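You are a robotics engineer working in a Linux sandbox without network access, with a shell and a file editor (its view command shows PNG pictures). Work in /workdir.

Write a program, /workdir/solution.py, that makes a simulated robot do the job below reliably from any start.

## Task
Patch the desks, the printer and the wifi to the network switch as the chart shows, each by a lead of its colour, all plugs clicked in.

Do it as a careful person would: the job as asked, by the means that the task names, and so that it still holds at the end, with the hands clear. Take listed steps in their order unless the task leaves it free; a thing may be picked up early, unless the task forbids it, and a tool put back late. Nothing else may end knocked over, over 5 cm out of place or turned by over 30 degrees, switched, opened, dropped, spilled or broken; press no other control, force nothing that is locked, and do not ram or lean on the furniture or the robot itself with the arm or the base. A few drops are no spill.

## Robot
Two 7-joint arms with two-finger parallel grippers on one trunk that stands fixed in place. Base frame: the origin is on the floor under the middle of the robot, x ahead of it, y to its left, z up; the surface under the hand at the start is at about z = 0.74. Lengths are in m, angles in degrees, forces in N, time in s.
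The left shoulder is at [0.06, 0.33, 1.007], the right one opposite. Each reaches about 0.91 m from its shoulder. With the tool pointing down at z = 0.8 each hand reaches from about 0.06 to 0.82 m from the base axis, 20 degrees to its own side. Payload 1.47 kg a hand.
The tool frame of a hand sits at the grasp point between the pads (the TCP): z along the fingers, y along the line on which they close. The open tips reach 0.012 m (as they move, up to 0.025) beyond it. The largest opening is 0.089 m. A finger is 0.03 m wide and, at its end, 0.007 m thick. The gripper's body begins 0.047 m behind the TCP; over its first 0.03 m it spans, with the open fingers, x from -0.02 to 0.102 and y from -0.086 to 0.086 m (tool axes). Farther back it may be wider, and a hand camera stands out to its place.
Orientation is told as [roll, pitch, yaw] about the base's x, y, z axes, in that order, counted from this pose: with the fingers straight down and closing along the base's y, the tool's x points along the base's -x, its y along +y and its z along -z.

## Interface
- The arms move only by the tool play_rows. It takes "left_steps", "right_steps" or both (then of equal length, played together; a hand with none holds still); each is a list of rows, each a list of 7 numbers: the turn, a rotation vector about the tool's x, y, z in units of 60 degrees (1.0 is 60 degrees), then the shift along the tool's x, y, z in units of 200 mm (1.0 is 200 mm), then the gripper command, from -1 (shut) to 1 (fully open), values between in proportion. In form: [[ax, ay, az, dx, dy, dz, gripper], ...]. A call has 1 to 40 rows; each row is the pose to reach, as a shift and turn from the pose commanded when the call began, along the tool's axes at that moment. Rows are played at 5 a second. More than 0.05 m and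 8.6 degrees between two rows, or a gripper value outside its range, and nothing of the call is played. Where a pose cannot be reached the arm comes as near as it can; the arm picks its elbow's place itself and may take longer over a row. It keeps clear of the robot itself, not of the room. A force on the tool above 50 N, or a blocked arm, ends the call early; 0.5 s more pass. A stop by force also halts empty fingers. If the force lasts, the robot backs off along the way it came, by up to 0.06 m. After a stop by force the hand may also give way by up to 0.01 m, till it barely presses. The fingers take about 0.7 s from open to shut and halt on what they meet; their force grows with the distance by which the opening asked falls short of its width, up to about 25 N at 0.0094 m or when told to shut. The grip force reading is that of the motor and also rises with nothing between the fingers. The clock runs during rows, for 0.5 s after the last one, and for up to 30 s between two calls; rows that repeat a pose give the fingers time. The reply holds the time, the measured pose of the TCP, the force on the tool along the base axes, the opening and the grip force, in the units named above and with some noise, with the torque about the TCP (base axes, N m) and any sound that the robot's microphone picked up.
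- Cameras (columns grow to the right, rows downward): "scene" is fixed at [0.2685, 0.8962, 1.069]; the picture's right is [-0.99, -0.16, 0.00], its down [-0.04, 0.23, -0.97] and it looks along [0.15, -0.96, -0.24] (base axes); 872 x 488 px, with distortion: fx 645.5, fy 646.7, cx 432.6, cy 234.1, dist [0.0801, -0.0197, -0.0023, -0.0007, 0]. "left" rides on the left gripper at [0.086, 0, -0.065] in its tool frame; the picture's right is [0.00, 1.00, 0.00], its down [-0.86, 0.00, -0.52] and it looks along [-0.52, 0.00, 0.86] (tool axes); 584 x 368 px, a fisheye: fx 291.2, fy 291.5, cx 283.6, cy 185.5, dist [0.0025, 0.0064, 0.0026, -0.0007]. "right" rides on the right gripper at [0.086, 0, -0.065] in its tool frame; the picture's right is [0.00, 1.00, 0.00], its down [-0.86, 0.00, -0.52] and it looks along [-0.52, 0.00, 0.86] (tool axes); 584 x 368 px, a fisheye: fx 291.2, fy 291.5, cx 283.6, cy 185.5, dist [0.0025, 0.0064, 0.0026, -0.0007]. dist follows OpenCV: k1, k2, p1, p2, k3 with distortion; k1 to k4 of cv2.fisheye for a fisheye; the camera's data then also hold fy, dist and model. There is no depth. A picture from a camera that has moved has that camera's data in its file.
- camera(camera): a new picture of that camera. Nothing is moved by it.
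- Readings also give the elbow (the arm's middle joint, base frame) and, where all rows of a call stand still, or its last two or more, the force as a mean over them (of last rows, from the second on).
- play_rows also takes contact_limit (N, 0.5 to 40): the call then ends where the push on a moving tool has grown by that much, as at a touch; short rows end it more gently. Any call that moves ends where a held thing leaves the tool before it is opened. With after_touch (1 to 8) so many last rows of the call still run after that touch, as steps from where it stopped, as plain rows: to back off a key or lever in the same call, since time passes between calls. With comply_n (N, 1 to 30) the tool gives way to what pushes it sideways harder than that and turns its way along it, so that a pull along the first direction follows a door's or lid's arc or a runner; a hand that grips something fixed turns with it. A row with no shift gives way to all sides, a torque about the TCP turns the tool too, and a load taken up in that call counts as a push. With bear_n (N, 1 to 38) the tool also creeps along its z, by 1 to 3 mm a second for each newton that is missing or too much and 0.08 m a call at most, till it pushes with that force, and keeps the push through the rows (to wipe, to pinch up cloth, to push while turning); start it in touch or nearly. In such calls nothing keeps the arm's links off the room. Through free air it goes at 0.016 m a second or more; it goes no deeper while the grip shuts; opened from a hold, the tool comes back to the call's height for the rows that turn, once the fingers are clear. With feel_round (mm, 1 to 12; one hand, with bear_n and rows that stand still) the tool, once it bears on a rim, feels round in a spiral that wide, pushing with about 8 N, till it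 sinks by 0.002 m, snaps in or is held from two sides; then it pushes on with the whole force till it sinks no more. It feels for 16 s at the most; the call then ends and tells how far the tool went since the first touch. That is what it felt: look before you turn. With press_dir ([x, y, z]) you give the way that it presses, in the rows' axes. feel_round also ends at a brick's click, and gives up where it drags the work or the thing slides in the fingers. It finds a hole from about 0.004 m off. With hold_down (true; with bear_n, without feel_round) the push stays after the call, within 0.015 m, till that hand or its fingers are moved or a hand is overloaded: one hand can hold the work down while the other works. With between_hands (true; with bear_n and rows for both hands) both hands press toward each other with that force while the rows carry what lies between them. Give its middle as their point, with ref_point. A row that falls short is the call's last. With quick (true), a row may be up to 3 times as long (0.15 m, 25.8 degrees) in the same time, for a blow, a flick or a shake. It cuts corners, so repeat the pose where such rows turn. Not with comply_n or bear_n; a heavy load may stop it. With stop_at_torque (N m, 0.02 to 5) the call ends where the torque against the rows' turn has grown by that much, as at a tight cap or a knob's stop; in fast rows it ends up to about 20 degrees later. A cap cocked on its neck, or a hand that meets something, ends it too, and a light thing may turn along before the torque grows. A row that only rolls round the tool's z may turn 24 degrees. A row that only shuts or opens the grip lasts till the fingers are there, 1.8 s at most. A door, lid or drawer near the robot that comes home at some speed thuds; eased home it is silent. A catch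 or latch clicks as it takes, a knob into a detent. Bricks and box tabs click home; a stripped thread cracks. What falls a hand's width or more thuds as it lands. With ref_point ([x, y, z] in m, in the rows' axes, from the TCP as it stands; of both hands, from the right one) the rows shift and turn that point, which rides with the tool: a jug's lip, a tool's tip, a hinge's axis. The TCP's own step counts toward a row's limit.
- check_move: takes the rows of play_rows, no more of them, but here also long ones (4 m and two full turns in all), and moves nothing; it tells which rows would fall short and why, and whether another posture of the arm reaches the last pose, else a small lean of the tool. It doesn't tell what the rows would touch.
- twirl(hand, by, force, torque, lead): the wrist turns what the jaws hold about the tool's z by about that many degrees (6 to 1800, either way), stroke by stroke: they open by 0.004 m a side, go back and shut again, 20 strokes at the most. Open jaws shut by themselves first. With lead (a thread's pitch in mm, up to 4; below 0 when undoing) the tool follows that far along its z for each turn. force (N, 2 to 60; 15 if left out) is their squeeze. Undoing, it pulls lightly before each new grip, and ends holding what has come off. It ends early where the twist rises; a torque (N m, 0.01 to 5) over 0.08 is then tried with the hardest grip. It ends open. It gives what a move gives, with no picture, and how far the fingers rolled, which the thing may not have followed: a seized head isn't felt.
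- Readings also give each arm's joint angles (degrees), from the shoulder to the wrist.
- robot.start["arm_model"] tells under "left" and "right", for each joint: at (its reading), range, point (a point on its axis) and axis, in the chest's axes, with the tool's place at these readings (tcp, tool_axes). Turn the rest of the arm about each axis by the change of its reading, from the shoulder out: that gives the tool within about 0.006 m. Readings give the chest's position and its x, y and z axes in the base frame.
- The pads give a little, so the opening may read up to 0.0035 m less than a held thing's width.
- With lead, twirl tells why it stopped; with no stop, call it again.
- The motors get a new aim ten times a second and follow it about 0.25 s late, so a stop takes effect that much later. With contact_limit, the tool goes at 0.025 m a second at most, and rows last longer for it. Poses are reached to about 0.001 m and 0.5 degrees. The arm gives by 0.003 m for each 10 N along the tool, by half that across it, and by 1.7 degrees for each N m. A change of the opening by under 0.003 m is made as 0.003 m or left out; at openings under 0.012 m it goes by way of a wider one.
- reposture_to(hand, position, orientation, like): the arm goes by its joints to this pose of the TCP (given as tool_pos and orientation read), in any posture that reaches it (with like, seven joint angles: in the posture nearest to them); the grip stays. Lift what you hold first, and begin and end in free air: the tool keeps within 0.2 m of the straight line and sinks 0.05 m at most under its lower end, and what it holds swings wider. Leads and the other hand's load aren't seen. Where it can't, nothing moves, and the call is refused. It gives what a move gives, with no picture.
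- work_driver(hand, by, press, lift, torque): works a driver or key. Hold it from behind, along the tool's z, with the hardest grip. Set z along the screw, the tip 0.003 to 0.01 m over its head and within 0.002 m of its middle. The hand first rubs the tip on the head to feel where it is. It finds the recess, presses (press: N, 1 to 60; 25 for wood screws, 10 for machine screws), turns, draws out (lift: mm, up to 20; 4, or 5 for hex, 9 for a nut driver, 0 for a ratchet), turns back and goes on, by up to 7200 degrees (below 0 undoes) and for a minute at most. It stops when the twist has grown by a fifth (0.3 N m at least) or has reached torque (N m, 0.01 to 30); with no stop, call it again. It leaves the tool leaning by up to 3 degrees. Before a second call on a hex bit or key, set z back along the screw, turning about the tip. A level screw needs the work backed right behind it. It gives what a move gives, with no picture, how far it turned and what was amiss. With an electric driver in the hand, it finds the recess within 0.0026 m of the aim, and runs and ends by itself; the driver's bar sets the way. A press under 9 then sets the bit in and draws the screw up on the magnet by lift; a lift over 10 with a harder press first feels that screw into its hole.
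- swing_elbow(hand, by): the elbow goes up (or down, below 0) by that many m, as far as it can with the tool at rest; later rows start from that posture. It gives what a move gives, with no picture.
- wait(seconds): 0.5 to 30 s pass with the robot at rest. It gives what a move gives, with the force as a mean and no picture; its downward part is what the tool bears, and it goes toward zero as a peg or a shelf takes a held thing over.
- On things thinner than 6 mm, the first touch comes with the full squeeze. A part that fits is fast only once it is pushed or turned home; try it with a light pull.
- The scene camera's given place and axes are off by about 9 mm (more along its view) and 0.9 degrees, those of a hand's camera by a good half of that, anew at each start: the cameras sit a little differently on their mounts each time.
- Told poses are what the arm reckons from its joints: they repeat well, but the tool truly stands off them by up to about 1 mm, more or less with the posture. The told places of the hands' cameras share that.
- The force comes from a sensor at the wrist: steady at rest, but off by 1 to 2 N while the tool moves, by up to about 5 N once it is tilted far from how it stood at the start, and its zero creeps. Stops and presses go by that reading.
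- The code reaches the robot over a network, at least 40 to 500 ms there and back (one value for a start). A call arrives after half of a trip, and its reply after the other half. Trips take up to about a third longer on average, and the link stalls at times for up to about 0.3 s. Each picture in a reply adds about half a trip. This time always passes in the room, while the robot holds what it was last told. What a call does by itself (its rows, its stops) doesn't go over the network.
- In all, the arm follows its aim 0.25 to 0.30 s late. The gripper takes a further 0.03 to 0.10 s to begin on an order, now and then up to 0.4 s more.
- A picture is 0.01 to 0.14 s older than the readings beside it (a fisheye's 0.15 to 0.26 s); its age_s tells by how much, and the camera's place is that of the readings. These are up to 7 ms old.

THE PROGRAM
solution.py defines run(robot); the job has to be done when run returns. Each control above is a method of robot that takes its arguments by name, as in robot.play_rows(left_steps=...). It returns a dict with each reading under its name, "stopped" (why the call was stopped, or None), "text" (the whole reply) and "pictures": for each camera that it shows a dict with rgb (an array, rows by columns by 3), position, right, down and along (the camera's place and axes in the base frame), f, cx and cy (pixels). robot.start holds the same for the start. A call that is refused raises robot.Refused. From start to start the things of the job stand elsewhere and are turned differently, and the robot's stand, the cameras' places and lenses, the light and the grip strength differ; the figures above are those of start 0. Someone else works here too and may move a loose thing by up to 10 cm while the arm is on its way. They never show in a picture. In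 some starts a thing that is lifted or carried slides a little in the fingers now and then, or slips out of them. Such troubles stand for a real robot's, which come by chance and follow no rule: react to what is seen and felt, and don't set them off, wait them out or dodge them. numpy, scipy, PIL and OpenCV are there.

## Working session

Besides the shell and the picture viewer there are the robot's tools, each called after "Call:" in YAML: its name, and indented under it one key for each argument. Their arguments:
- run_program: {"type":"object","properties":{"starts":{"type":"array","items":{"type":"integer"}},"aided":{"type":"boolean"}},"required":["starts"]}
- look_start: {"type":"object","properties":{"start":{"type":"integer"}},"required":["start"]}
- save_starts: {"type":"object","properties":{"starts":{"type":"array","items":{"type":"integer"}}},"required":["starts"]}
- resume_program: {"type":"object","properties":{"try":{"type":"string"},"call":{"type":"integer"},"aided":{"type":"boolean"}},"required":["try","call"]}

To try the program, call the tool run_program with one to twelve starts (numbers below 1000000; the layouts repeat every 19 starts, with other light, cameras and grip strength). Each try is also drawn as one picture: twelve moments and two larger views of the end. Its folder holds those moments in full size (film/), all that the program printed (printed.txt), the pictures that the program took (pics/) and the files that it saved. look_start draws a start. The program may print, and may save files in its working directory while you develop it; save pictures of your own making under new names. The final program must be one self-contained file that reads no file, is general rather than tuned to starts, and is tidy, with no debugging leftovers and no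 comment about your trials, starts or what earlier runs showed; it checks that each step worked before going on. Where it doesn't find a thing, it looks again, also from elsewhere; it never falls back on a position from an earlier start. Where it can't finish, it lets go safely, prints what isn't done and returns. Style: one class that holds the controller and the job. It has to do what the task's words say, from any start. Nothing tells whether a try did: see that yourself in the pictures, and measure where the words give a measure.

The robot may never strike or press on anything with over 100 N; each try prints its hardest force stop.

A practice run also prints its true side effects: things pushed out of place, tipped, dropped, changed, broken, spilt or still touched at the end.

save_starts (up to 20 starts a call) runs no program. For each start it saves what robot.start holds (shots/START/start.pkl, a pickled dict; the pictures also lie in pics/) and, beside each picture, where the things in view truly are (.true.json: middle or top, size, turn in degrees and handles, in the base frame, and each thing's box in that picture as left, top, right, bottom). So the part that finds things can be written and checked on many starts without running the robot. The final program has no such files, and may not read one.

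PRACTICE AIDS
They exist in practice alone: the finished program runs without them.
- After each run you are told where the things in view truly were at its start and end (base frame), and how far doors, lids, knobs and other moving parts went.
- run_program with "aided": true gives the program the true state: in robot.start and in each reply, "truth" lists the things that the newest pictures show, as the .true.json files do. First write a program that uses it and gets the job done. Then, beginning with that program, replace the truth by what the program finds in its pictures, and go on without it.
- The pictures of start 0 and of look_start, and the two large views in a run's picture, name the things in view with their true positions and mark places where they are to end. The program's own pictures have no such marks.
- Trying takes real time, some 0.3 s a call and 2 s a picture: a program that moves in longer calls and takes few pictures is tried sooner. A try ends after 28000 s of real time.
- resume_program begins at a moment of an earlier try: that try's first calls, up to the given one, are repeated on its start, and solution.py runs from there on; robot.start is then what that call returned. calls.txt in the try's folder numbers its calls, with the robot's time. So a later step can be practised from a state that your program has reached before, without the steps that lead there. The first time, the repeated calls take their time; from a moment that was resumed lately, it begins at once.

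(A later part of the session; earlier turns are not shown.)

```bash
cd /workdir && wc -l src/*.py && cat build.sh && cat src/a_head.py
```

```text
  244 src/a_head.py
   60 src/b_chart.py
  315 src/c_leads.py
   79 src/d_plan.py
  665 src/e_job.py
  107 src/z_dev.py
 1470 total
#!/bin/bash
# ./build.sh [final]
cd /workdir
cat src/[a-y]_*.py > tmp/final.py
if [ "$1" = final ]; then cp tmp/final.py solution.py; else cat tmp/final.py src/z_dev.py > solution.py; fi
cat tmp/final.py src/z_dev.py > tmp/dev.py
python3 -m py_compile solution.py && wc -l solution.py
"""Patch the panel to the network switch as the chart shows.

The hand cameras are calibrated on the two rows of ports and the chart is read.
Then, plug by plug, the bench is surveyed, the leads are traced, and a plug is
measured from close by, picked up and pushed home until it clicks. A plug that is
covered, out of reach or on its side is first moved to a clear spot.
"""
import contextlib
import functools
import itertools
from types import SimpleNamespace

import cv2
import numpy as np
from scipy.ndimage import map_coordinates
from scipy.optimize import least_squares, linear_sum_assignment
from scipy.spatial.transform import Rotation

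HANDS = ("left", "right")
SIDE = {"left": 1, "right": -1}
OTHER = {"left": "right", "right": "left"}
BOX_OF = {"left": "panel", "right": "switch"}
COLOURS = ("blue", "green", "yellow", "red")
UP = np.array([0.0, 0.0, 1.0])

# The equipment. Lengths are in m, angles in degrees, forces in N.
TABLE_Z = 0.74
PORTS = 8
PORT_PITCH = 0.028
PORT_HEIGHT = 0.040                     # above the table
BOX_SIZE = (0.085, 0.25, 0.075)         # depth, width, height
RACK = np.array([[-0.30, -0.70, 0.0], [-0.05, -0.45, 0.22]])    # corners, from the boxes' middle
BODY = np.array([0.025, 0.014, 0.012])  # a plug's coloured body: length, width, height
NOSE_TIP = 0.027                        # ahead of the body's middle
BOOT_END = 0.022                        # behind it
SEATED_DEPTH = 0.0125                   # of the nose's tip in a port
CORD_LENGTH = 0.42
CORD_STEP = 0.006                       # between the points of a traced cord

# The robot.
SHOULDER = np.array([0.06, 0.33])
REACH = 0.70                            # from the shoulder, with the fingers down
FULL_OPENING = 0.089
LOOK_OPENING = 0.014                    # the fingers hide least when nearly shut
TIP_LENGTH = 0.0245                     # from the TCP to the nearly shut finger tips
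CAMERA_IN_TOOL = np.array([0.086, 0.0, -0.065])
ELBOW_UP = [0.0, 0.0, 0.0, 110.0, 0.0, 90.0, -130.0]     # joint angles
WRIST = 0.27                            # behind the TCP
SPREAD = 0.155                          # between the two plugs as the second is taken
LEAN = 20                               # of the first hand, away from the second
SWING_Z = 0.82
CARRY_Z = 0.855
TRAVEL_Z = 0.90
HANGING_Z = 0.97                        # a lead held by both plugs is off the table


# ---------------------------------------------------------------- geometry

def tool_axes(roll=0.0, pitch=0.0, yaw=0.0):
    """The tool's axes, as columns, for an orientation as the robot tells it."""
    turn = Rotation.from_euler("xyz", [roll, pitch, yaw], degrees=True)
    return turn.as_matrix() @ np.diag([-1.0, 1.0, -1.0])


def wrap(angle):
    return (angle + 180) % 360 - 180


def direction(heading):
    """The level unit vector of a heading."""
    return np.array([np.cos(np.radians(heading)), np.sin(np.radians(heading)), 0.0])


def heading_of(vector):
    return np.degrees(np.arctan2(vector[1], vector[0]))


def turned(pose, centre, angle):
    """A pose turned about the vertical through a centre."""
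    offset = Rotation.from_euler("z", angle, degrees=True).apply([*(pose[:2] - centre[:2]), 0])
    return np.array([*(centre[:2] + offset[:2]), *pose[2:5], pose[5] + angle])


def at_height(pose, z):
    return np.array([*pose[:2], z, *pose[3:]])


def lattice(*axes):
    """All combinations of the values along each axis, one to a row."""
    return np.stack(np.meshgrid(*axes, indexing="ij"), -1).reshape(-1, len(axes))


def port_place(box, port, right=0.0, down=0.0):
    """A point on a box's face, counted from the middle of one of its ports."""
    across, down = np.broadcast_arrays((port - (PORTS - 1) / 2) * PORT_PITCH + right, down)
    return box[:3] - across[..., None] * direction(box[3] + 90) - down[..., None] * UP


def inside_box(box, points, margin=0.0):
    """Whether points lie in a box, given by the middle of its ports and its heading."""
    offset = points - box[:3]
    depth, across = offset @ direction(box[3]), offset @ direction(box[3] + 90)
    return ((depth > -margin) & (depth < BOX_SIZE[0] + margin)
            & (np.abs(across) < BOX_SIZE[1] / 2 + margin)
            & (offset[..., 2] < BOX_SIZE[2] - PORT_HEIGHT + margin))


# ---------------------------------------------------------------- cameras

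def make_view(picture, mount=None):
    """A hand camera's picture, its place corrected by the mount's shift and turn."""
    left, _, right = np.linalg.svd(np.array([picture[k] for k in ("right", "down", "along")]).T)
    view = SimpleNamespace(
        rgb=np.asarray(picture["rgb"], np.float32), told_axes=left @ right,
        told_centre=np.array(picture["position"], float), dist=np.array(picture["dist"]),
        focal=np.array([picture["f"], picture["fy"]]),
        middle=np.array([picture["cx"], picture["cy"]]))
    return remount(view, np.zeros(6) if mount is None else mount)


def remount(view, mount):
    view.centre = view.told_centre + view.told_axes @ mount[:3]
    view.axes = view.told_axes @ Rotation.from_rotvec(mount[3:]).as_matrix()
    return view


def project(view, points):
    """The fisheye pixels of points in the base frame."""
    local = (points - view.centre) @ view.axes
    radius = np.hypot(local[..., 0], local[..., 1])
    angle = np.arctan2(radius, local[..., 2])
    bent = angle * np.polyval([*view.dist[::-1], 1.0], angle * angle)
    return local[..., :2] * (bent / np.maximum(radius, 1e-9))[..., None] * view.focal + view.middle


def lookup(image, pixels):
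    """An image's values at any array of (column, row) places; zero outside it."""
    flat = pixels.reshape(-1, 2).astype(np.float32)
    padded = np.pad(flat, ((0, -len(flat) % 1024), (0, 0))).reshape(-1, 1024, 2)
    values = cv2.remap(image, padded, None, cv2.INTER_LINEAR)
    return values.reshape(-1, *image.shape[2:])[:len(flat)].reshape(pixels.shape[:-1] + image.shape[2:])


def brightness(view, points):
    """The picture's red and green at points; blue would drown the switch's print."""
    return lookup(view.rgb, project(view, points))[..., :2].mean(-1)


# ---------------------------------------------------------------- ports

def port_template(kind, cell, blur):
    """A port: dark on the white panel, a bright frame on the dark switch."""
    fine = 8
    across, up = (np.abs(np.arange(-n * fine - fine // 2, n * fine + fine // 2) + 0.5) * cell / fine
                  for n in (round(0.011 / cell), round(0.009 / cell)))
    outside = np.maximum(across[None] - 0.007, up[:, None] - 0.005)
    if kind == "panel":
        shades = np.where(outside < 0, 0.0, 1.0)
    else:
        shades = np.select([outside < -0.0003, outside < 0.0005], [0.25, 1.0], 0.0)
    shades = cv2.resize(shades.astype(np.float32), None, fx=1 / fine, fy=1 / fine,
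                        interpolation=cv2.INTER_AREA)
    return cv2.GaussianBlur(shades, (0, 0), blur / cell)


def find_box(view, kind):
    """Search a picture for a row of ports; give the match and the box's rough place."""
    cell, level = 0.001, TABLE_Z + PORT_HEIGHT
    ys, zs = view.centre[1] + 0.4 - cell * np.arange(800), level + 0.02 - cell * np.arange(40)
    grid_y, grid_z = np.meshgrid(ys, zs)
    step = round(PORT_PITCH / cell)
    best = (-1.0, None)
    for x in np.arange(view.centre[0] + 0.12, view.centre[0] + 0.5, 0.008):
        face = brightness(view, np.stack([np.full_like(grid_y, x), grid_y, grid_z], -1))
        template = port_template(kind, cell, np.hypot(x - view.centre[0], view.centre[2] - level) / view.focal[0])
        match = cv2.dilate(cv2.matchTemplate(face, template, cv2.TM_CCOEFF_NORMED), np.ones((5, 3), np.uint8))
        width = match.shape[1] - (PORTS - 1) * step
        comb = sum(match[:, k * step:k * step + width] for k in range(PORTS)) / PORTS
        row, column = np.unravel_index(comb.argmax(), comb.shape)
        if comb[row, column] > best[0]:
            y = ys[column + template.shape[1] // 2] - (PORTS - 1) / 2 * PORT_PITCH
            ray = np.array([x, y, zs[row + template.shape[0] // 2]]) - view.centre
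            best = (comb[row, column], np.append(view.centre + ray * (level - view.centre[2]) / ray[2], 0.0))
    return best


def measure_ports(view, box, kind, search):
    """The pixels of the ports that a picture shows well, near where they are expected."""
    cell = 0.0004
    right, down = (cell * np.arange(-n, n + 1) for n in (round((h + search) / cell) for h in (0.011, 0.009)))
    found = []
    for port in range(PORTS):
        place = port_place(box, port)
        pixel, sight = project(view, place), place - view.centre
        distance = np.linalg.norm(sight)
        if np.any(np.abs(pixel - view.middle) > view.middle - 20) or sight @ direction(box[3]) < 0.45 * distance:
            continue
        face = brightness(view, port_place(box, port, right[None], down[:, None]))
        match = cv2.matchTemplate(face, port_template(kind, cell, distance / view.focal[0]), cv2.TM_CCOEFF_NORMED)
        row, column = np.unravel_index(match.argmax(), match.shape)
        if match[row, column] < (0.9 if kind == "panel" else 0.6) \
                or not (0 < row < match.shape[0] - 1 and 0 < column < match.shape[1] - 1):
            continue
        shift = []
        for line, k in ((match[row], column), (match[:, column], row)):
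            before, peak, after = line[k - 1:k + 2]
            shift.append(cell * (k - (len(line) - 1) / 2 + 0.5 * (before - after) / min(before - 2 * peak + after, -1e-9)))
        found.append((port, project(view, port_place(box, port, *shift))))
    return found


def calibrate(views, boxes, mounts):
    """Fit the boxes' places and the cameras' mounts to the ports in the views.

    Gives the boxes, the mounts and how many ports of each box agree with the fit.
    """
    def unpack(values):
        return dict(zip(boxes, values[:8].reshape(2, 4))), dict(zip(HANDS, values[8:].reshape(2, 6)))

    def misses(values):
        placed, mounted = unpack(values)
        return [project(remount(view, mounted[view.hand]), port_place(placed[kind], ports)) - pixels
                for view, kind, ports, pixels in seen]

    def residuals(values):
        miss = np.concatenate([np.zeros((0, 2)), *misses(values)]).ravel()
        return np.concatenate([
            miss / (1 + (miss / (search * 250)) ** 2) ** 0.25,
            (values[8:].reshape(2, 6) / np.repeat([0.004, 0.007], 3)).ravel(),
            (values[[2, 6]] - TABLE_Z - PORT_HEIGHT) / 0.0001, values[[3, 7]] / 0.3])

    values = np.concatenate([*boxes.values(), *mounts.values()])
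    for search in (0.012, 0.008, 0.004):
        placed, mounted = unpack(values)
        seen = []
        for view, kind in itertools.product(views, boxes):
            found = measure_ports(remount(view, mounted[view.hand]), placed[kind], kind, search)
            if len(found) >= 3:
                seen.append((view, kind, *map(np.array, zip(*found))))
        values = least_squares(residuals, values, x_scale="jac").x
    agreed = dict.fromkeys(boxes, 0)
    for (_, kind, _, _), miss in zip(seen, misses(values)):
        agreed[kind] += int(np.sum(np.linalg.norm(miss, axis=1) < 2.0))
    return (*unpack(values), agreed)
```

```bash
cd /workdir && cat src/c_leads.py
```

```text
# ---------------------------------------------------------------- the bench

def outline_mask(view, corners, margin):
    """The pixels covered by the convex body with these corners."""
    edges = [np.linspace(a, b, 7) for a, b in itertools.combinations(corners, 2)]
    hull = cv2.convexHull(np.int32(project(view, np.concatenate(edges))))
    mask = cv2.fillConvexPoly(np.zeros(view.rgb.shape[:2], np.uint8), hull, 1)
    return cv2.dilate(mask, np.ones((2 * margin + 1,) * 2, np.uint8)) > 0


def add_layers(view, boxes, middle, tool):
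    """Note in a view the leads' colours, what the fingers do not hide, and where the boxes are."""
    rows, columns = np.indices(view.rgb.shape[:2])
    seen = np.hypot(columns - view.middle[0], rows - view.middle[1]) < 0.95 * view.focal[0]
    for side in (1, -1):
        finger = lattice([-0.016, 0.016], side * (view.opening / 2 + np.array([0, 0.012])), [TIP_LENGTH, -0.05])
        link = lattice([-0.016, 0.016], side * (view.opening / 2 + np.array([0, 0.05])), [-0.02, -0.06])
        for part in (finger, link):
            seen &= ~outline_mask(view, tool[:3] + part @ tool_axes(*tool[3:]).T, 6)
    corners = lattice([0, BOX_SIZE[0]], [-BOX_SIZE[1] / 2, BOX_SIZE[1] / 2], [-PORT_HEIGHT, BOX_SIZE[2] - PORT_HEIGHT])
    panel, switch = (outline_mask(view, boxes[kind][:3] + corners, 1) for kind in ("panel", "switch"))
    bench = project(view, middle + lattice(np.arange(-0.33, 0, 0.005), np.arange(-0.42, 0.42, 0.005), [0.0]))
    table = lookup(view.rgb, bench[lookup(np.float32(seen), bench) > 0.9])
    greyness = table.min(1) / (table.max(1) + 1)
    shares = colour_shares(view.rgb, np.median(table[greyness > 0.85 * np.percentile(greyness, 75)], axis=0))
    shares[switch, 0] = (shares[switch, 0] - 0.35).clip(0) * 1.5       # the switch is dark blue itself
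    view.shares = shares.astype(np.float32)
    view.sight = np.dstack([seen, panel | switch]).astype(np.float32)
    view.boxes_middle = middle
    view.boxes_end = (boxes["panel"][1] - boxes["switch"][1] + BOX_SIZE[1]) / 2
    return view


def colours_at(view, points):
    """The leads' colours that a view shows at points, and whether it can see these."""
    pixels = project(view, points)
    sight = lookup(view.sight, pixels)
    clear = (points[..., 0] < view.boxes_middle[0]) | (sight[..., 1] < 0.01)
    aside = view.centre[1] - view.boxes_middle[1]
    if abs(aside) > view.boxes_end:
        clear |= np.sign(aside) * (points[..., 1] - view.boxes_middle[1]) > view.boxes_end - 0.008
    return lookup(view.shares, pixels), clear & (sight[..., 0] > 0.99)


def steep_part(view, points):
    """The indices of the points that a view looks down on steeply."""
    sight = points - view.centre
    return np.flatnonzero(np.hypot(sight[:, 0], sight[:, 1]) < -1.35 * sight[:, 2])


def carve(views, points):
    """How surely each colour of lead is at the points: no view may show bare ground there."""
    filled, count = np.ones(len(points), np.float32), np.zeros(len(points), np.uint8)
    total = np.zeros((len(points), len(COLOURS)), np.float32)
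    live = np.arange(len(points))
    for view in views:
        live = live[filled[live] > 0.05]
        steep = live[steep_part(view, points[live])]
        for part in np.array_split(steep, len(steep) // 100000 + 1) if len(steep) else ():
            colours, seen = colours_at(view, points[part])
            part, colours = part[seen], colours[seen]
            filled[part] = np.minimum(filled[part], ((colours.sum(-1) - 0.15) / 0.35).clip(0, 1))
            total[part] += colours
            count[part] += 1
    total *= (filled * (count >= 2) / (total.sum(-1) + 1e-6))[:, None]
    return total


def ghosts(views, points, colours):
    """Which carved points are mere crossings of sight lines: in every view a lower lead lies behind them."""
    ghostly = np.ones(len(points), bool)
    for view in views:
        part = steep_part(view, points)
        if len(part):
            part = part[colours_at(view, points[part])[1]]
            columns, rows = np.int32(project(view, points[part]).round()).T
            shown = view.shares[rows, columns].argmax(-1)
            solid = colours[part, shown] > 0.3
            lowest = np.full(view.rgb.shape[:2], np.inf, np.float32)
            np.minimum.at(lowest, (rows[solid], columns[solid]), points[part[solid], 2])
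            ghostly[part] &= cv2.erode(lowest, np.ones((3, 3), np.uint8))[rows, columns] < points[part, 2] - 0.017
    return ghostly


def map_bench(views, middle, arcs):
    """The leads over the table, as a grid of x, y, height and colour, with a plan of the patched ones' zone."""
    low, cell, shape = middle + [-0.40, -0.45, 0.0025], np.array([0.002, 0.002, 0.004]), (250, 450, 15)
    points = np.float32(low) + np.float32(cell) * np.indices(shape, np.float32).reshape(3, -1).T
    colours = carve(views, points)
    carved = np.flatnonzero(colours.sum(-1) > 0.05)
    colours[carved[ghosts(views, points[carved], colours[carved])]] = 0
    grid = colours.reshape(*shape, len(COLOURS))
    bench = SimpleNamespace(low=low, cell=cell, grid=grid, filled=grid.sum(-1), plans=grid.max(2), views=views)
    bench.off_arcs = distances(bench, zone_plan(bench, arcs))
    return bench


def plan_cells(bench, points):
    """The cells under points, as OpenCV draws them."""
    return np.int32(np.round((points[:, :2] - bench.low[:2]) / bench.cell[:2]))[:, ::-1]


def zone_plan(bench, outlines):
    """A plan that is one inside these outlines."""
    plan = np.zeros(bench.filled.shape[:2], np.uint8)
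    for outline in outlines:
        cv2.fillPoly(plan, [plan_cells(bench, outline)], 1)
    return plan


def distances(bench, taken):
    """For each place on a plan, the distance to the nearest one that is taken."""
    return np.minimum(cv2.distanceTransform(np.uint8(taken == 0), cv2.DIST_L2, 3) * np.float32(bench.cell[0]), 1)


def filled_at(bench, points):
    """How surely any lead is at each of the points."""
    places = np.moveaxis((points - bench.low) / bench.cell, -1, 0)
    return map_coordinates(bench.filled, places, order=1, mode="grid-constant")


def plan_at(bench, plan, points):
    """A plan of the bench, read under points."""
    return lookup(plan, ((points[..., :2] - bench.low[:2]) / bench.cell[:2])[..., ::-1])


# ---------------------------------------------------------------- plugs

def plug_axes(poses):
    """A plug's forward, left and up; a pose is its body's middle and its roll, pitch and heading."""
    return Rotation.from_euler("xyz", poses[..., 3:], degrees=True).as_matrix()


@functools.cache
def plug_probes():
    """Spots on the edges of a plug's body, the edges' ways, and weighted spots along its middle."""
    spots, runs = [], []
    for run, count in enumerate((6, 4, 2)):
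        for signs in itertools.product((-1.0, 1.0), repeat=2):
            spots += [np.insert(signs, run, along) for along in np.linspace(-0.75, 0.75, count)]
            runs += [np.eye(3)[run]] * count
    body = lattice([-0.008, 0, 0.008], [-0.003, 0.003], [0.0])
    boot = lattice([-0.018, -0.022, -0.026, -0.030], [0.0], [0.0])
    nose = lattice([0.019, 0.022], [-0.003, 0.003], [0.0])
    return np.array(spots), np.array(runs), np.vstack([body, boot, nose]), np.repeat([1 / 6, 1 / 4, -1 / 4], [6, 4, 4])


def plug_scores(views, colour, poses):
    """How well plugs at these poses fill a colour's outlines in the views, up to 1."""
    spots, runs, core, core_weights = plug_probes()
    outward = spots * (1 - runs)
    bands = np.resize([0.002, 0.0008], len(spots))[:, None]
    axes, centres = plug_axes(poses), poses[:, None, :3]
    total, weight = 0.0, 0.0
    for view in views:
        camera = (view.centre - centres) @ axes
        on_outline = (outward * camera > BODY / 2).sum(-1) == 1
        normal = np.cross(runs, camera)
        normal *= (np.sign((normal * outward).sum(-1)) / (np.linalg.norm(normal, axis=-1) + 1e-9))[..., None]
        local = np.concatenate([spots * BODY / 2 - bands * normal, spots * BODY / 2 + bands * normal,
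                                np.broadcast_to(core, (len(poses), *core.shape))], axis=1)
        colours, seen = colours_at(view, centres + local @ axes.transpose(0, 2, 1))
        inside, outside, middle = np.split((2.5 * colours[..., colour] - 0.8).clip(0, 1), [len(spots), 2 * len(spots)], axis=1)
        contrast = ((inside - outside) * on_outline).sum(1) / np.maximum(on_outline.sum(1), 1)
        usable = seen.all(1) * (0.1 / np.linalg.norm(view.centre - centres[:, 0], axis=1)) ** 2
        total, weight = total + usable * (0.6 * contrast + 0.2 * middle @ core_weights), weight + usable
    return total / (weight + 1e-9)


def fit_plug(views, colour, pose, spread, rounds):
    """Refine a plug's pose by drawing poses around the best ones, in the nearest views that show it."""
    around = pose[:3] + lattice([-0.02, 0.02], [-0.02, 0.02], [0.0])
    views = sorted(views, key=lambda view: np.linalg.norm(view.centre - pose[:3]) - 0.2 * colours_at(view, around)[1].mean())[:4]
    draw = np.random.default_rng(0)
    spread = spread * np.array([0.002, 0.002, 0.002, 0, 5, 7])
    for _ in range(rounds):
        poses = pose + spread * draw.standard_normal((72, 6))
        poses[0] = pose
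        poses[:, 2] = np.maximum(poses[:, 2], TABLE_Z - 0.0005 + np.abs(plug_axes(poses)[:, 2]) @ BODY / 2)
        best = poses[np.argsort(-plug_scores(views, colour, poses))[:9]]
        pose, spread = best.mean(0), 0.35 * spread + 0.75 * best.std(0)
    return SimpleNamespace(colour=colour, pose=pose, score=plug_scores(views, colour, pose[None])[0])


def overlap(plug, other):
    """Whether two poses are too close for two plugs."""
    return np.all(np.abs((other[:3] - plug[:3]) @ plug_axes(plug * [1, 1, 1, 0, 1, 1])) < [0.028, 0.011, 0.012])


def find_plugs(bench, colour, count, seated):
    """The likeliest loose plugs of a colour, at most so many, given the seated plugs' poses."""
    offsets = lattice(*[bench.cell[0] * np.arange(-15, 16)] * 2)
    headings = np.arange(-180, 180, 15)
    layers = np.ascontiguousarray(bench.grid[:, :, 1::2, colour])
    matches, levels = [], []
    for heading in headings:
        along, across = offsets @ direction(heading)[:2], np.abs(offsets @ direction(heading + 90)[:2])
        parts = (((np.abs(along) < 0.012) & (across < 0.0065), 1.0), ((along < -0.014) & (across < 0.0022), 0.25),
                 ((along > 0.016) & (along < 0.026) & (across < 0.0065), -0.4),
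                 ((np.abs(along) < 0.022) & (np.abs(across - 0.011) < 0.002), -0.3))
        match = cv2.filter2D(layers, -1, sum(weight * part / part.sum() for part, weight in parts).reshape(31, 31))
        matches.append(match.max(-1))
        levels.append(np.uint8(1 + 2 * match.argmax(-1)))
    matches = np.array(matches)
    rough = []
    while len(rough) < 4 * count + 4 and matches.max() > 0.45:
        turn, i, j = np.unravel_index(matches.argmax(), matches.shape)
        matches[np.abs(wrap(headings - headings[turn])) < 50, max(i - 5, 0):i + 6, max(j - 5, 0):j + 7] = 0
        pose = np.array([*(bench.low + bench.cell * [i, j, levels[turn][i, j]]), 0, 0, headings[turn]])
        if not any(overlap(other, pose) for other in seated):
            rough.append(fit_plug(bench.views, colour, pose, 1.0, 2))
    plugs = []
    for plug in sorted(rough, key=lambda plug: -plug.score):
        if len(plugs) <= count and not any(overlap(other.pose, plug.pose) for other in plugs):
            plug = fit_plug(bench.views, colour, plug.pose, 0.7, 4)
            if plug.score > 0.35 and not any(overlap(other, plug.pose) for other in seated + [p.pose for p in plugs]):
                plugs.append(plug)
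    return sorted(plugs, key=lambda plug: -plug.score)[:count]


# ---------------------------------------------------------------- cords

def trace_cord(bench, plug):
    """Follow a cord from its plug to about its middle, keeping many guesses.

    Gives, for the last few steps, the guesses' paths, headings and costs. The cord of a plug
    that lies on the table is not sought up among the patched ones.
    """
    own = bench.plans[..., plug.colour]
    if plug.pose[2] < TABLE_Z + 0.012:
        own = np.where(bench.off_arcs < 0.025, bench.grid[:, :, :4, plug.colour].max(2), own)
    plan = cv2.GaussianBlur(np.maximum(own, 0.5 * bench.plans.max(-1)), (0, 0), 0.7) * 1.15
    turns = np.array([0, 6, -6, 14, -14, 25, -25, 40, -40, 60, -60])
    paths = (plug.pose[:3] - BOOT_END * plug_axes(plug.pose)[:, 0])[None, None, :2]
    headings, costs = np.array([plug.pose[5] + 180]), np.zeros(1)
    half = round(CORD_LENGTH / 2 / CORD_STEP)
    guesses = []
    for step in range(half + 2):
        parents = np.repeat(np.arange(len(costs)), len(turns))
        headings = (headings[:, None] + turns).ravel()
        strides = CORD_STEP * np.column_stack([np.cos(np.radians(headings)), np.sin(np.radians(headings))])
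        ends = paths[parents, -1] + strides
        shown = (plan_at(bench, plan, ends) + plan_at(bench, plan, ends - strides / 2)) / 2
        stiffness = 0.8 if step < half - 9 else 0.2
        costs = (costs[:, None] + stiffness * (turns / 30) ** 2).ravel() + 1 - shown.clip(0, 1)
        order = np.argsort(costs)
        cells = np.column_stack([ends / 0.003, headings / 20]).round()[order] @ [1e6, 1e3, 1]
        kept = order[np.sort(np.unique(cells, return_index=True)[1])[:400]]
        paths, headings, costs = np.concatenate([paths[parents[kept]], ends[kept, None]], axis=1), headings[kept], costs[kept]
        if step >= half - 3:
            guesses += zip(paths[:200], headings, costs + 0.3 * (half - step))
    return guesses


def join_cords(first, second):
    """The cost of two traces being the halves of one cord, and the two halves."""
    (ends, headings, costs), (other_ends, other_headings, other_costs) = (
        map(np.array, zip(*[(path[-1], heading, cost) for path, heading, cost in guesses])) for guesses in (first, second))
    gaps = np.hypot(ends[:, None, 0] - other_ends[:, 0], ends[:, None, 1] - other_ends[:, 1])
    total = costs[:, None] + other_costs + gaps / 0.004 + 2 * (1 + np.cos(np.radians(headings[:, None] - other_headings)))
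    i, j = np.unravel_index(total.argmin(), total.shape)
    return total[i, j], first[i][0], second[j][0]


def pair_plugs(bench, plugs, complete):
    """The pairs among a colour's plugs that share a cord; each plug gets its half of it."""
    traces = [trace_cord(bench, plug) for plug in plugs]
    joins = {(i, j): join_cords(traces[i], traces[j]) for i, j in itertools.combinations(range(len(plugs)), 2)}
    lone = 40.0 if complete else 14.0

    def best_pairs(left):
        if len(left) < 2:
            return lone * len(left), []
        cost, pairs = best_pairs(left[1:])
        options = [(cost + lone, pairs)]
        for other in left[1:]:
            cost, pairs = best_pairs([k for k in left[1:] if k != other])
            options.append((cost + min(joins[left[0], other][0], 60), [(left[0], other), *pairs]))
        return min(options)

    pairs = best_pairs(list(range(len(plugs))))[1]
    for i, j in pairs:
        plugs[i].cord, plugs[j].cord = joins[i, j][1:]
        plugs[i].doubt = joins[i, j][0]
    return [(plugs[i], plugs[j]) for i, j in pairs]


def cord_heights(bench, path):
    """The height of what lies along a path; not a number where nothing shows."""
    heights = bench.low[2] + bench.cell[2] * np.arange(bench.filled.shape[2])
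    columns = filled_at(bench, np.stack(np.broadcast_arrays(path[:, :1], path[:, 1:], heights), -1)) ** 2
    return np.where(columns.max(1) > 0.2, columns @ heights / (columns.sum(1) + 1e-9), np.nan)


def underneath(bench, path, other):
    """How surely a cord passes under another one, from -1 to 1; zero if they do not cross."""
    gaps = np.linalg.norm(path[:, None] - other, axis=-1)
    if gaps.min() > 0.005:
        return 0.0
    heights = []
    for cord, apart, k in zip((path, other), (gaps.min(1), gaps.min(0)), np.unravel_index(gaps.argmin(), gaps.shape)):
        beside = [i for i in np.argsort(np.abs(np.arange(len(cord)) - k)) if apart[i] > 0.008][:6]
        heights.append(np.nan_to_num(cord_heights(bench, cord[beside]), nan=TABLE_Z).mean() if beside else TABLE_Z)
    return float(np.clip((heights[1] - heights[0]) / 0.002, -1, 1))


def make_lead(plug, other):
    """A loose lead, its plugs named by the side on which their legs leave the bend."""
    bend = (plug.cord[-1] + other.cord[-1]) / 2
    legs = [end.cord[-14:-6].mean(0) - bend for end in (plug, other)]
    on_left = wrap(heading_of(legs[0]) - heading_of(legs[1])) > 0
    return SimpleNamespace(colour=plug.colour, bend=bend, cord=np.vstack([plug.cord, other.cord[::-1]]),
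                           plugs=dict(zip(HANDS, (plug, other) if on_left else (other, plug))))
```

```bash
cd /workdir && cat src/d_plan.py
```

```text
# ---------------------------------------------------------------- room for the hands

def reaches(hand, pose):
    """Whether a hand can stand at a pose with its elbow up, clear of both shoulders."""
    wrist = pose[:2] - WRIST * tool_axes(*pose[3:])[:2, 2]
    own, other = wrist - SHOULDER * [1, SIDE[hand]], pose[:2] - SHOULDER * [1, -SIDE[hand]]
    return (0.22 < np.hypot(*own) < REACH and np.hypot(*other) > 0.22 and SIDE[hand] * wrist[1] > -0.25
            and -12 < SIDE[hand] * (pose[5] - heading_of(own)) < 300)


@functools.cache
def gripper_points():
    """Points all over the fingers, their links, the gripper's body and its camera, in the tool frame."""
    blocks = (((-0.015, 0.015), 0.025, (-0.018, TIP_LENGTH)), ((-0.02, 0.02), 0.05, (-0.04, -0.03)),
              ((-0.022, 0.022), 0.066, (-0.06, -0.042)), ((-0.035, 0.035), 0.053, (-0.2, -0.047)),
              ((-0.055, 0.0), 0.04, (-0.2, -0.083)), ((0.035, 0.115), 0.025, (-0.12, -0.045)))
    return np.vstack([lattice(np.linspace(*x, 5), np.linspace(-y, y, 7), np.linspace(*z, 2)) for x, y, z in blocks])


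def hand_balls(hand, pose):
    """The middles and radii of balls that cover the fingers, the camera, the gripper and the forearm."""
    local = np.array([[0, 0, 0], [0.09, 0, -0.08], *[[0, 0, -back] for back in np.linspace(0.06, WRIST, 6)]])
    middles = pose[:3] + local @ tool_axes(*pose[3:]).T
    forearm = np.outer([0.05, 0.1, 0.15, 0.2], direction(heading_of(SHOULDER * [1, SIDE[hand]] - middles[-1, :2])))
    return np.vstack([middles, middles[-1] + forearm]), np.repeat([0.03, 0.035, 0.058], [1, 1, 10])


def hands_apart(hand, pose, other_pose, margin=0.01):
    """Whether a hand can come down to a pose beside the other one, each on its own side."""
    others, other_radii = hand_balls(OTHER[hand], other_pose)
    middles, radii = hand_balls(hand, pose)
    lifts = np.linspace(0, max(TRAVEL_Z - pose[2], 0), 4)[:, None, None, None] * UP
    gaps = np.linalg.norm(middles[:, None] + lifts - others, axis=-1) - radii[:, None] - other_radii
    return gaps.min() > margin and SIDE[hand] * (pose[1] - other_pose[1]) > 0.02


def leaning(pose, grasp, angle):
    """A pose with the hand of this grasp leaning toward its own side."""
    return np.array([*pose[:3], SIDE[grasp.hand] * (angle if grasp.flip else -angle), *pose[4:]])


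def without(bench, plugs):
    """The bench with these plugs and their halves of the cord taken off it."""
    kept = np.ones(bench.filled.shape[:2], np.uint8)
    for plug in plugs:
        cells = plan_cells(bench, np.vstack([plug.pose[:2] + 0.01 * direction(plug.pose[5])[:2], plug.cord]))
        cv2.polylines(kept, [cells], False, 0, 6)
        cv2.polylines(kept, [cells[:2]], False, 0, 10)
    return SimpleNamespace(**{**vars(bench), "filled": bench.filled * kept[..., None]})


def clutter(bench, pose, opening, core):
    """The volume of leads, in cubic mm, in the way of fingers that come down round a core this wide."""
    spots = lattice(np.linspace(-0.016, 0.016, 17), np.arange(core / 2 + 0.003, opening / 2 + 0.013, 0.002),
                    np.arange(0.004, 0.05, 0.004))
    spots = spots[(spots[:, 1] < opening / 2 + 0.0075) | (spots[:, 2] > 0.014)]
    axes = np.array([direction(pose[5]), direction(pose[5] + 90), UP])
    return 16 * filled_at(bench, pose[:3] - TIP_LENGTH * UP + np.vstack([spots, spots * [1, -1, 1]]) @ axes).sum()


def room_plan(bench, height=1.0):
    """For each place, the distance to the nearest lead under some height."""
    return distances(bench, cv2.blur(bench.filled[:, :, :round(height / bench.cell[2])].max(2), (2, 2)) > 0.4)


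def cramp(bench, room, poses):
    """How cramped plugs would lie at these x, y and headings, from 0 to 1."""
    forward = np.stack([np.cos(np.radians(poses[..., 2])), np.sin(np.radians(poses[..., 2]))], -1)
    along = poses[..., None, :2] + np.array([-0.025, -0.01, 0.005, 0.02])[:, None] * forward[..., None, :]
    return np.clip(1 - np.minimum(plan_at(bench, room, along), plan_at(bench, bench.off_arcs, along)) / 0.035, 0, 1).mean(-1)


def arc_outline(ports):
    """The corners of the V in which a patched lead hangs between two ports."""
    boots = [port[:2] - [0.05, 0] for port in ports]
    sag = np.sqrt(max((CORD_LENGTH / 2 - 0.015) ** 2 - np.sum((boots[0] - boots[1]) ** 2) / 4, 0))
    return np.array([ports[0][:2], boots[0], (boots[0] + boots[1]) / 2 - [sag, 0], boots[1], ports[1][:2]])
```

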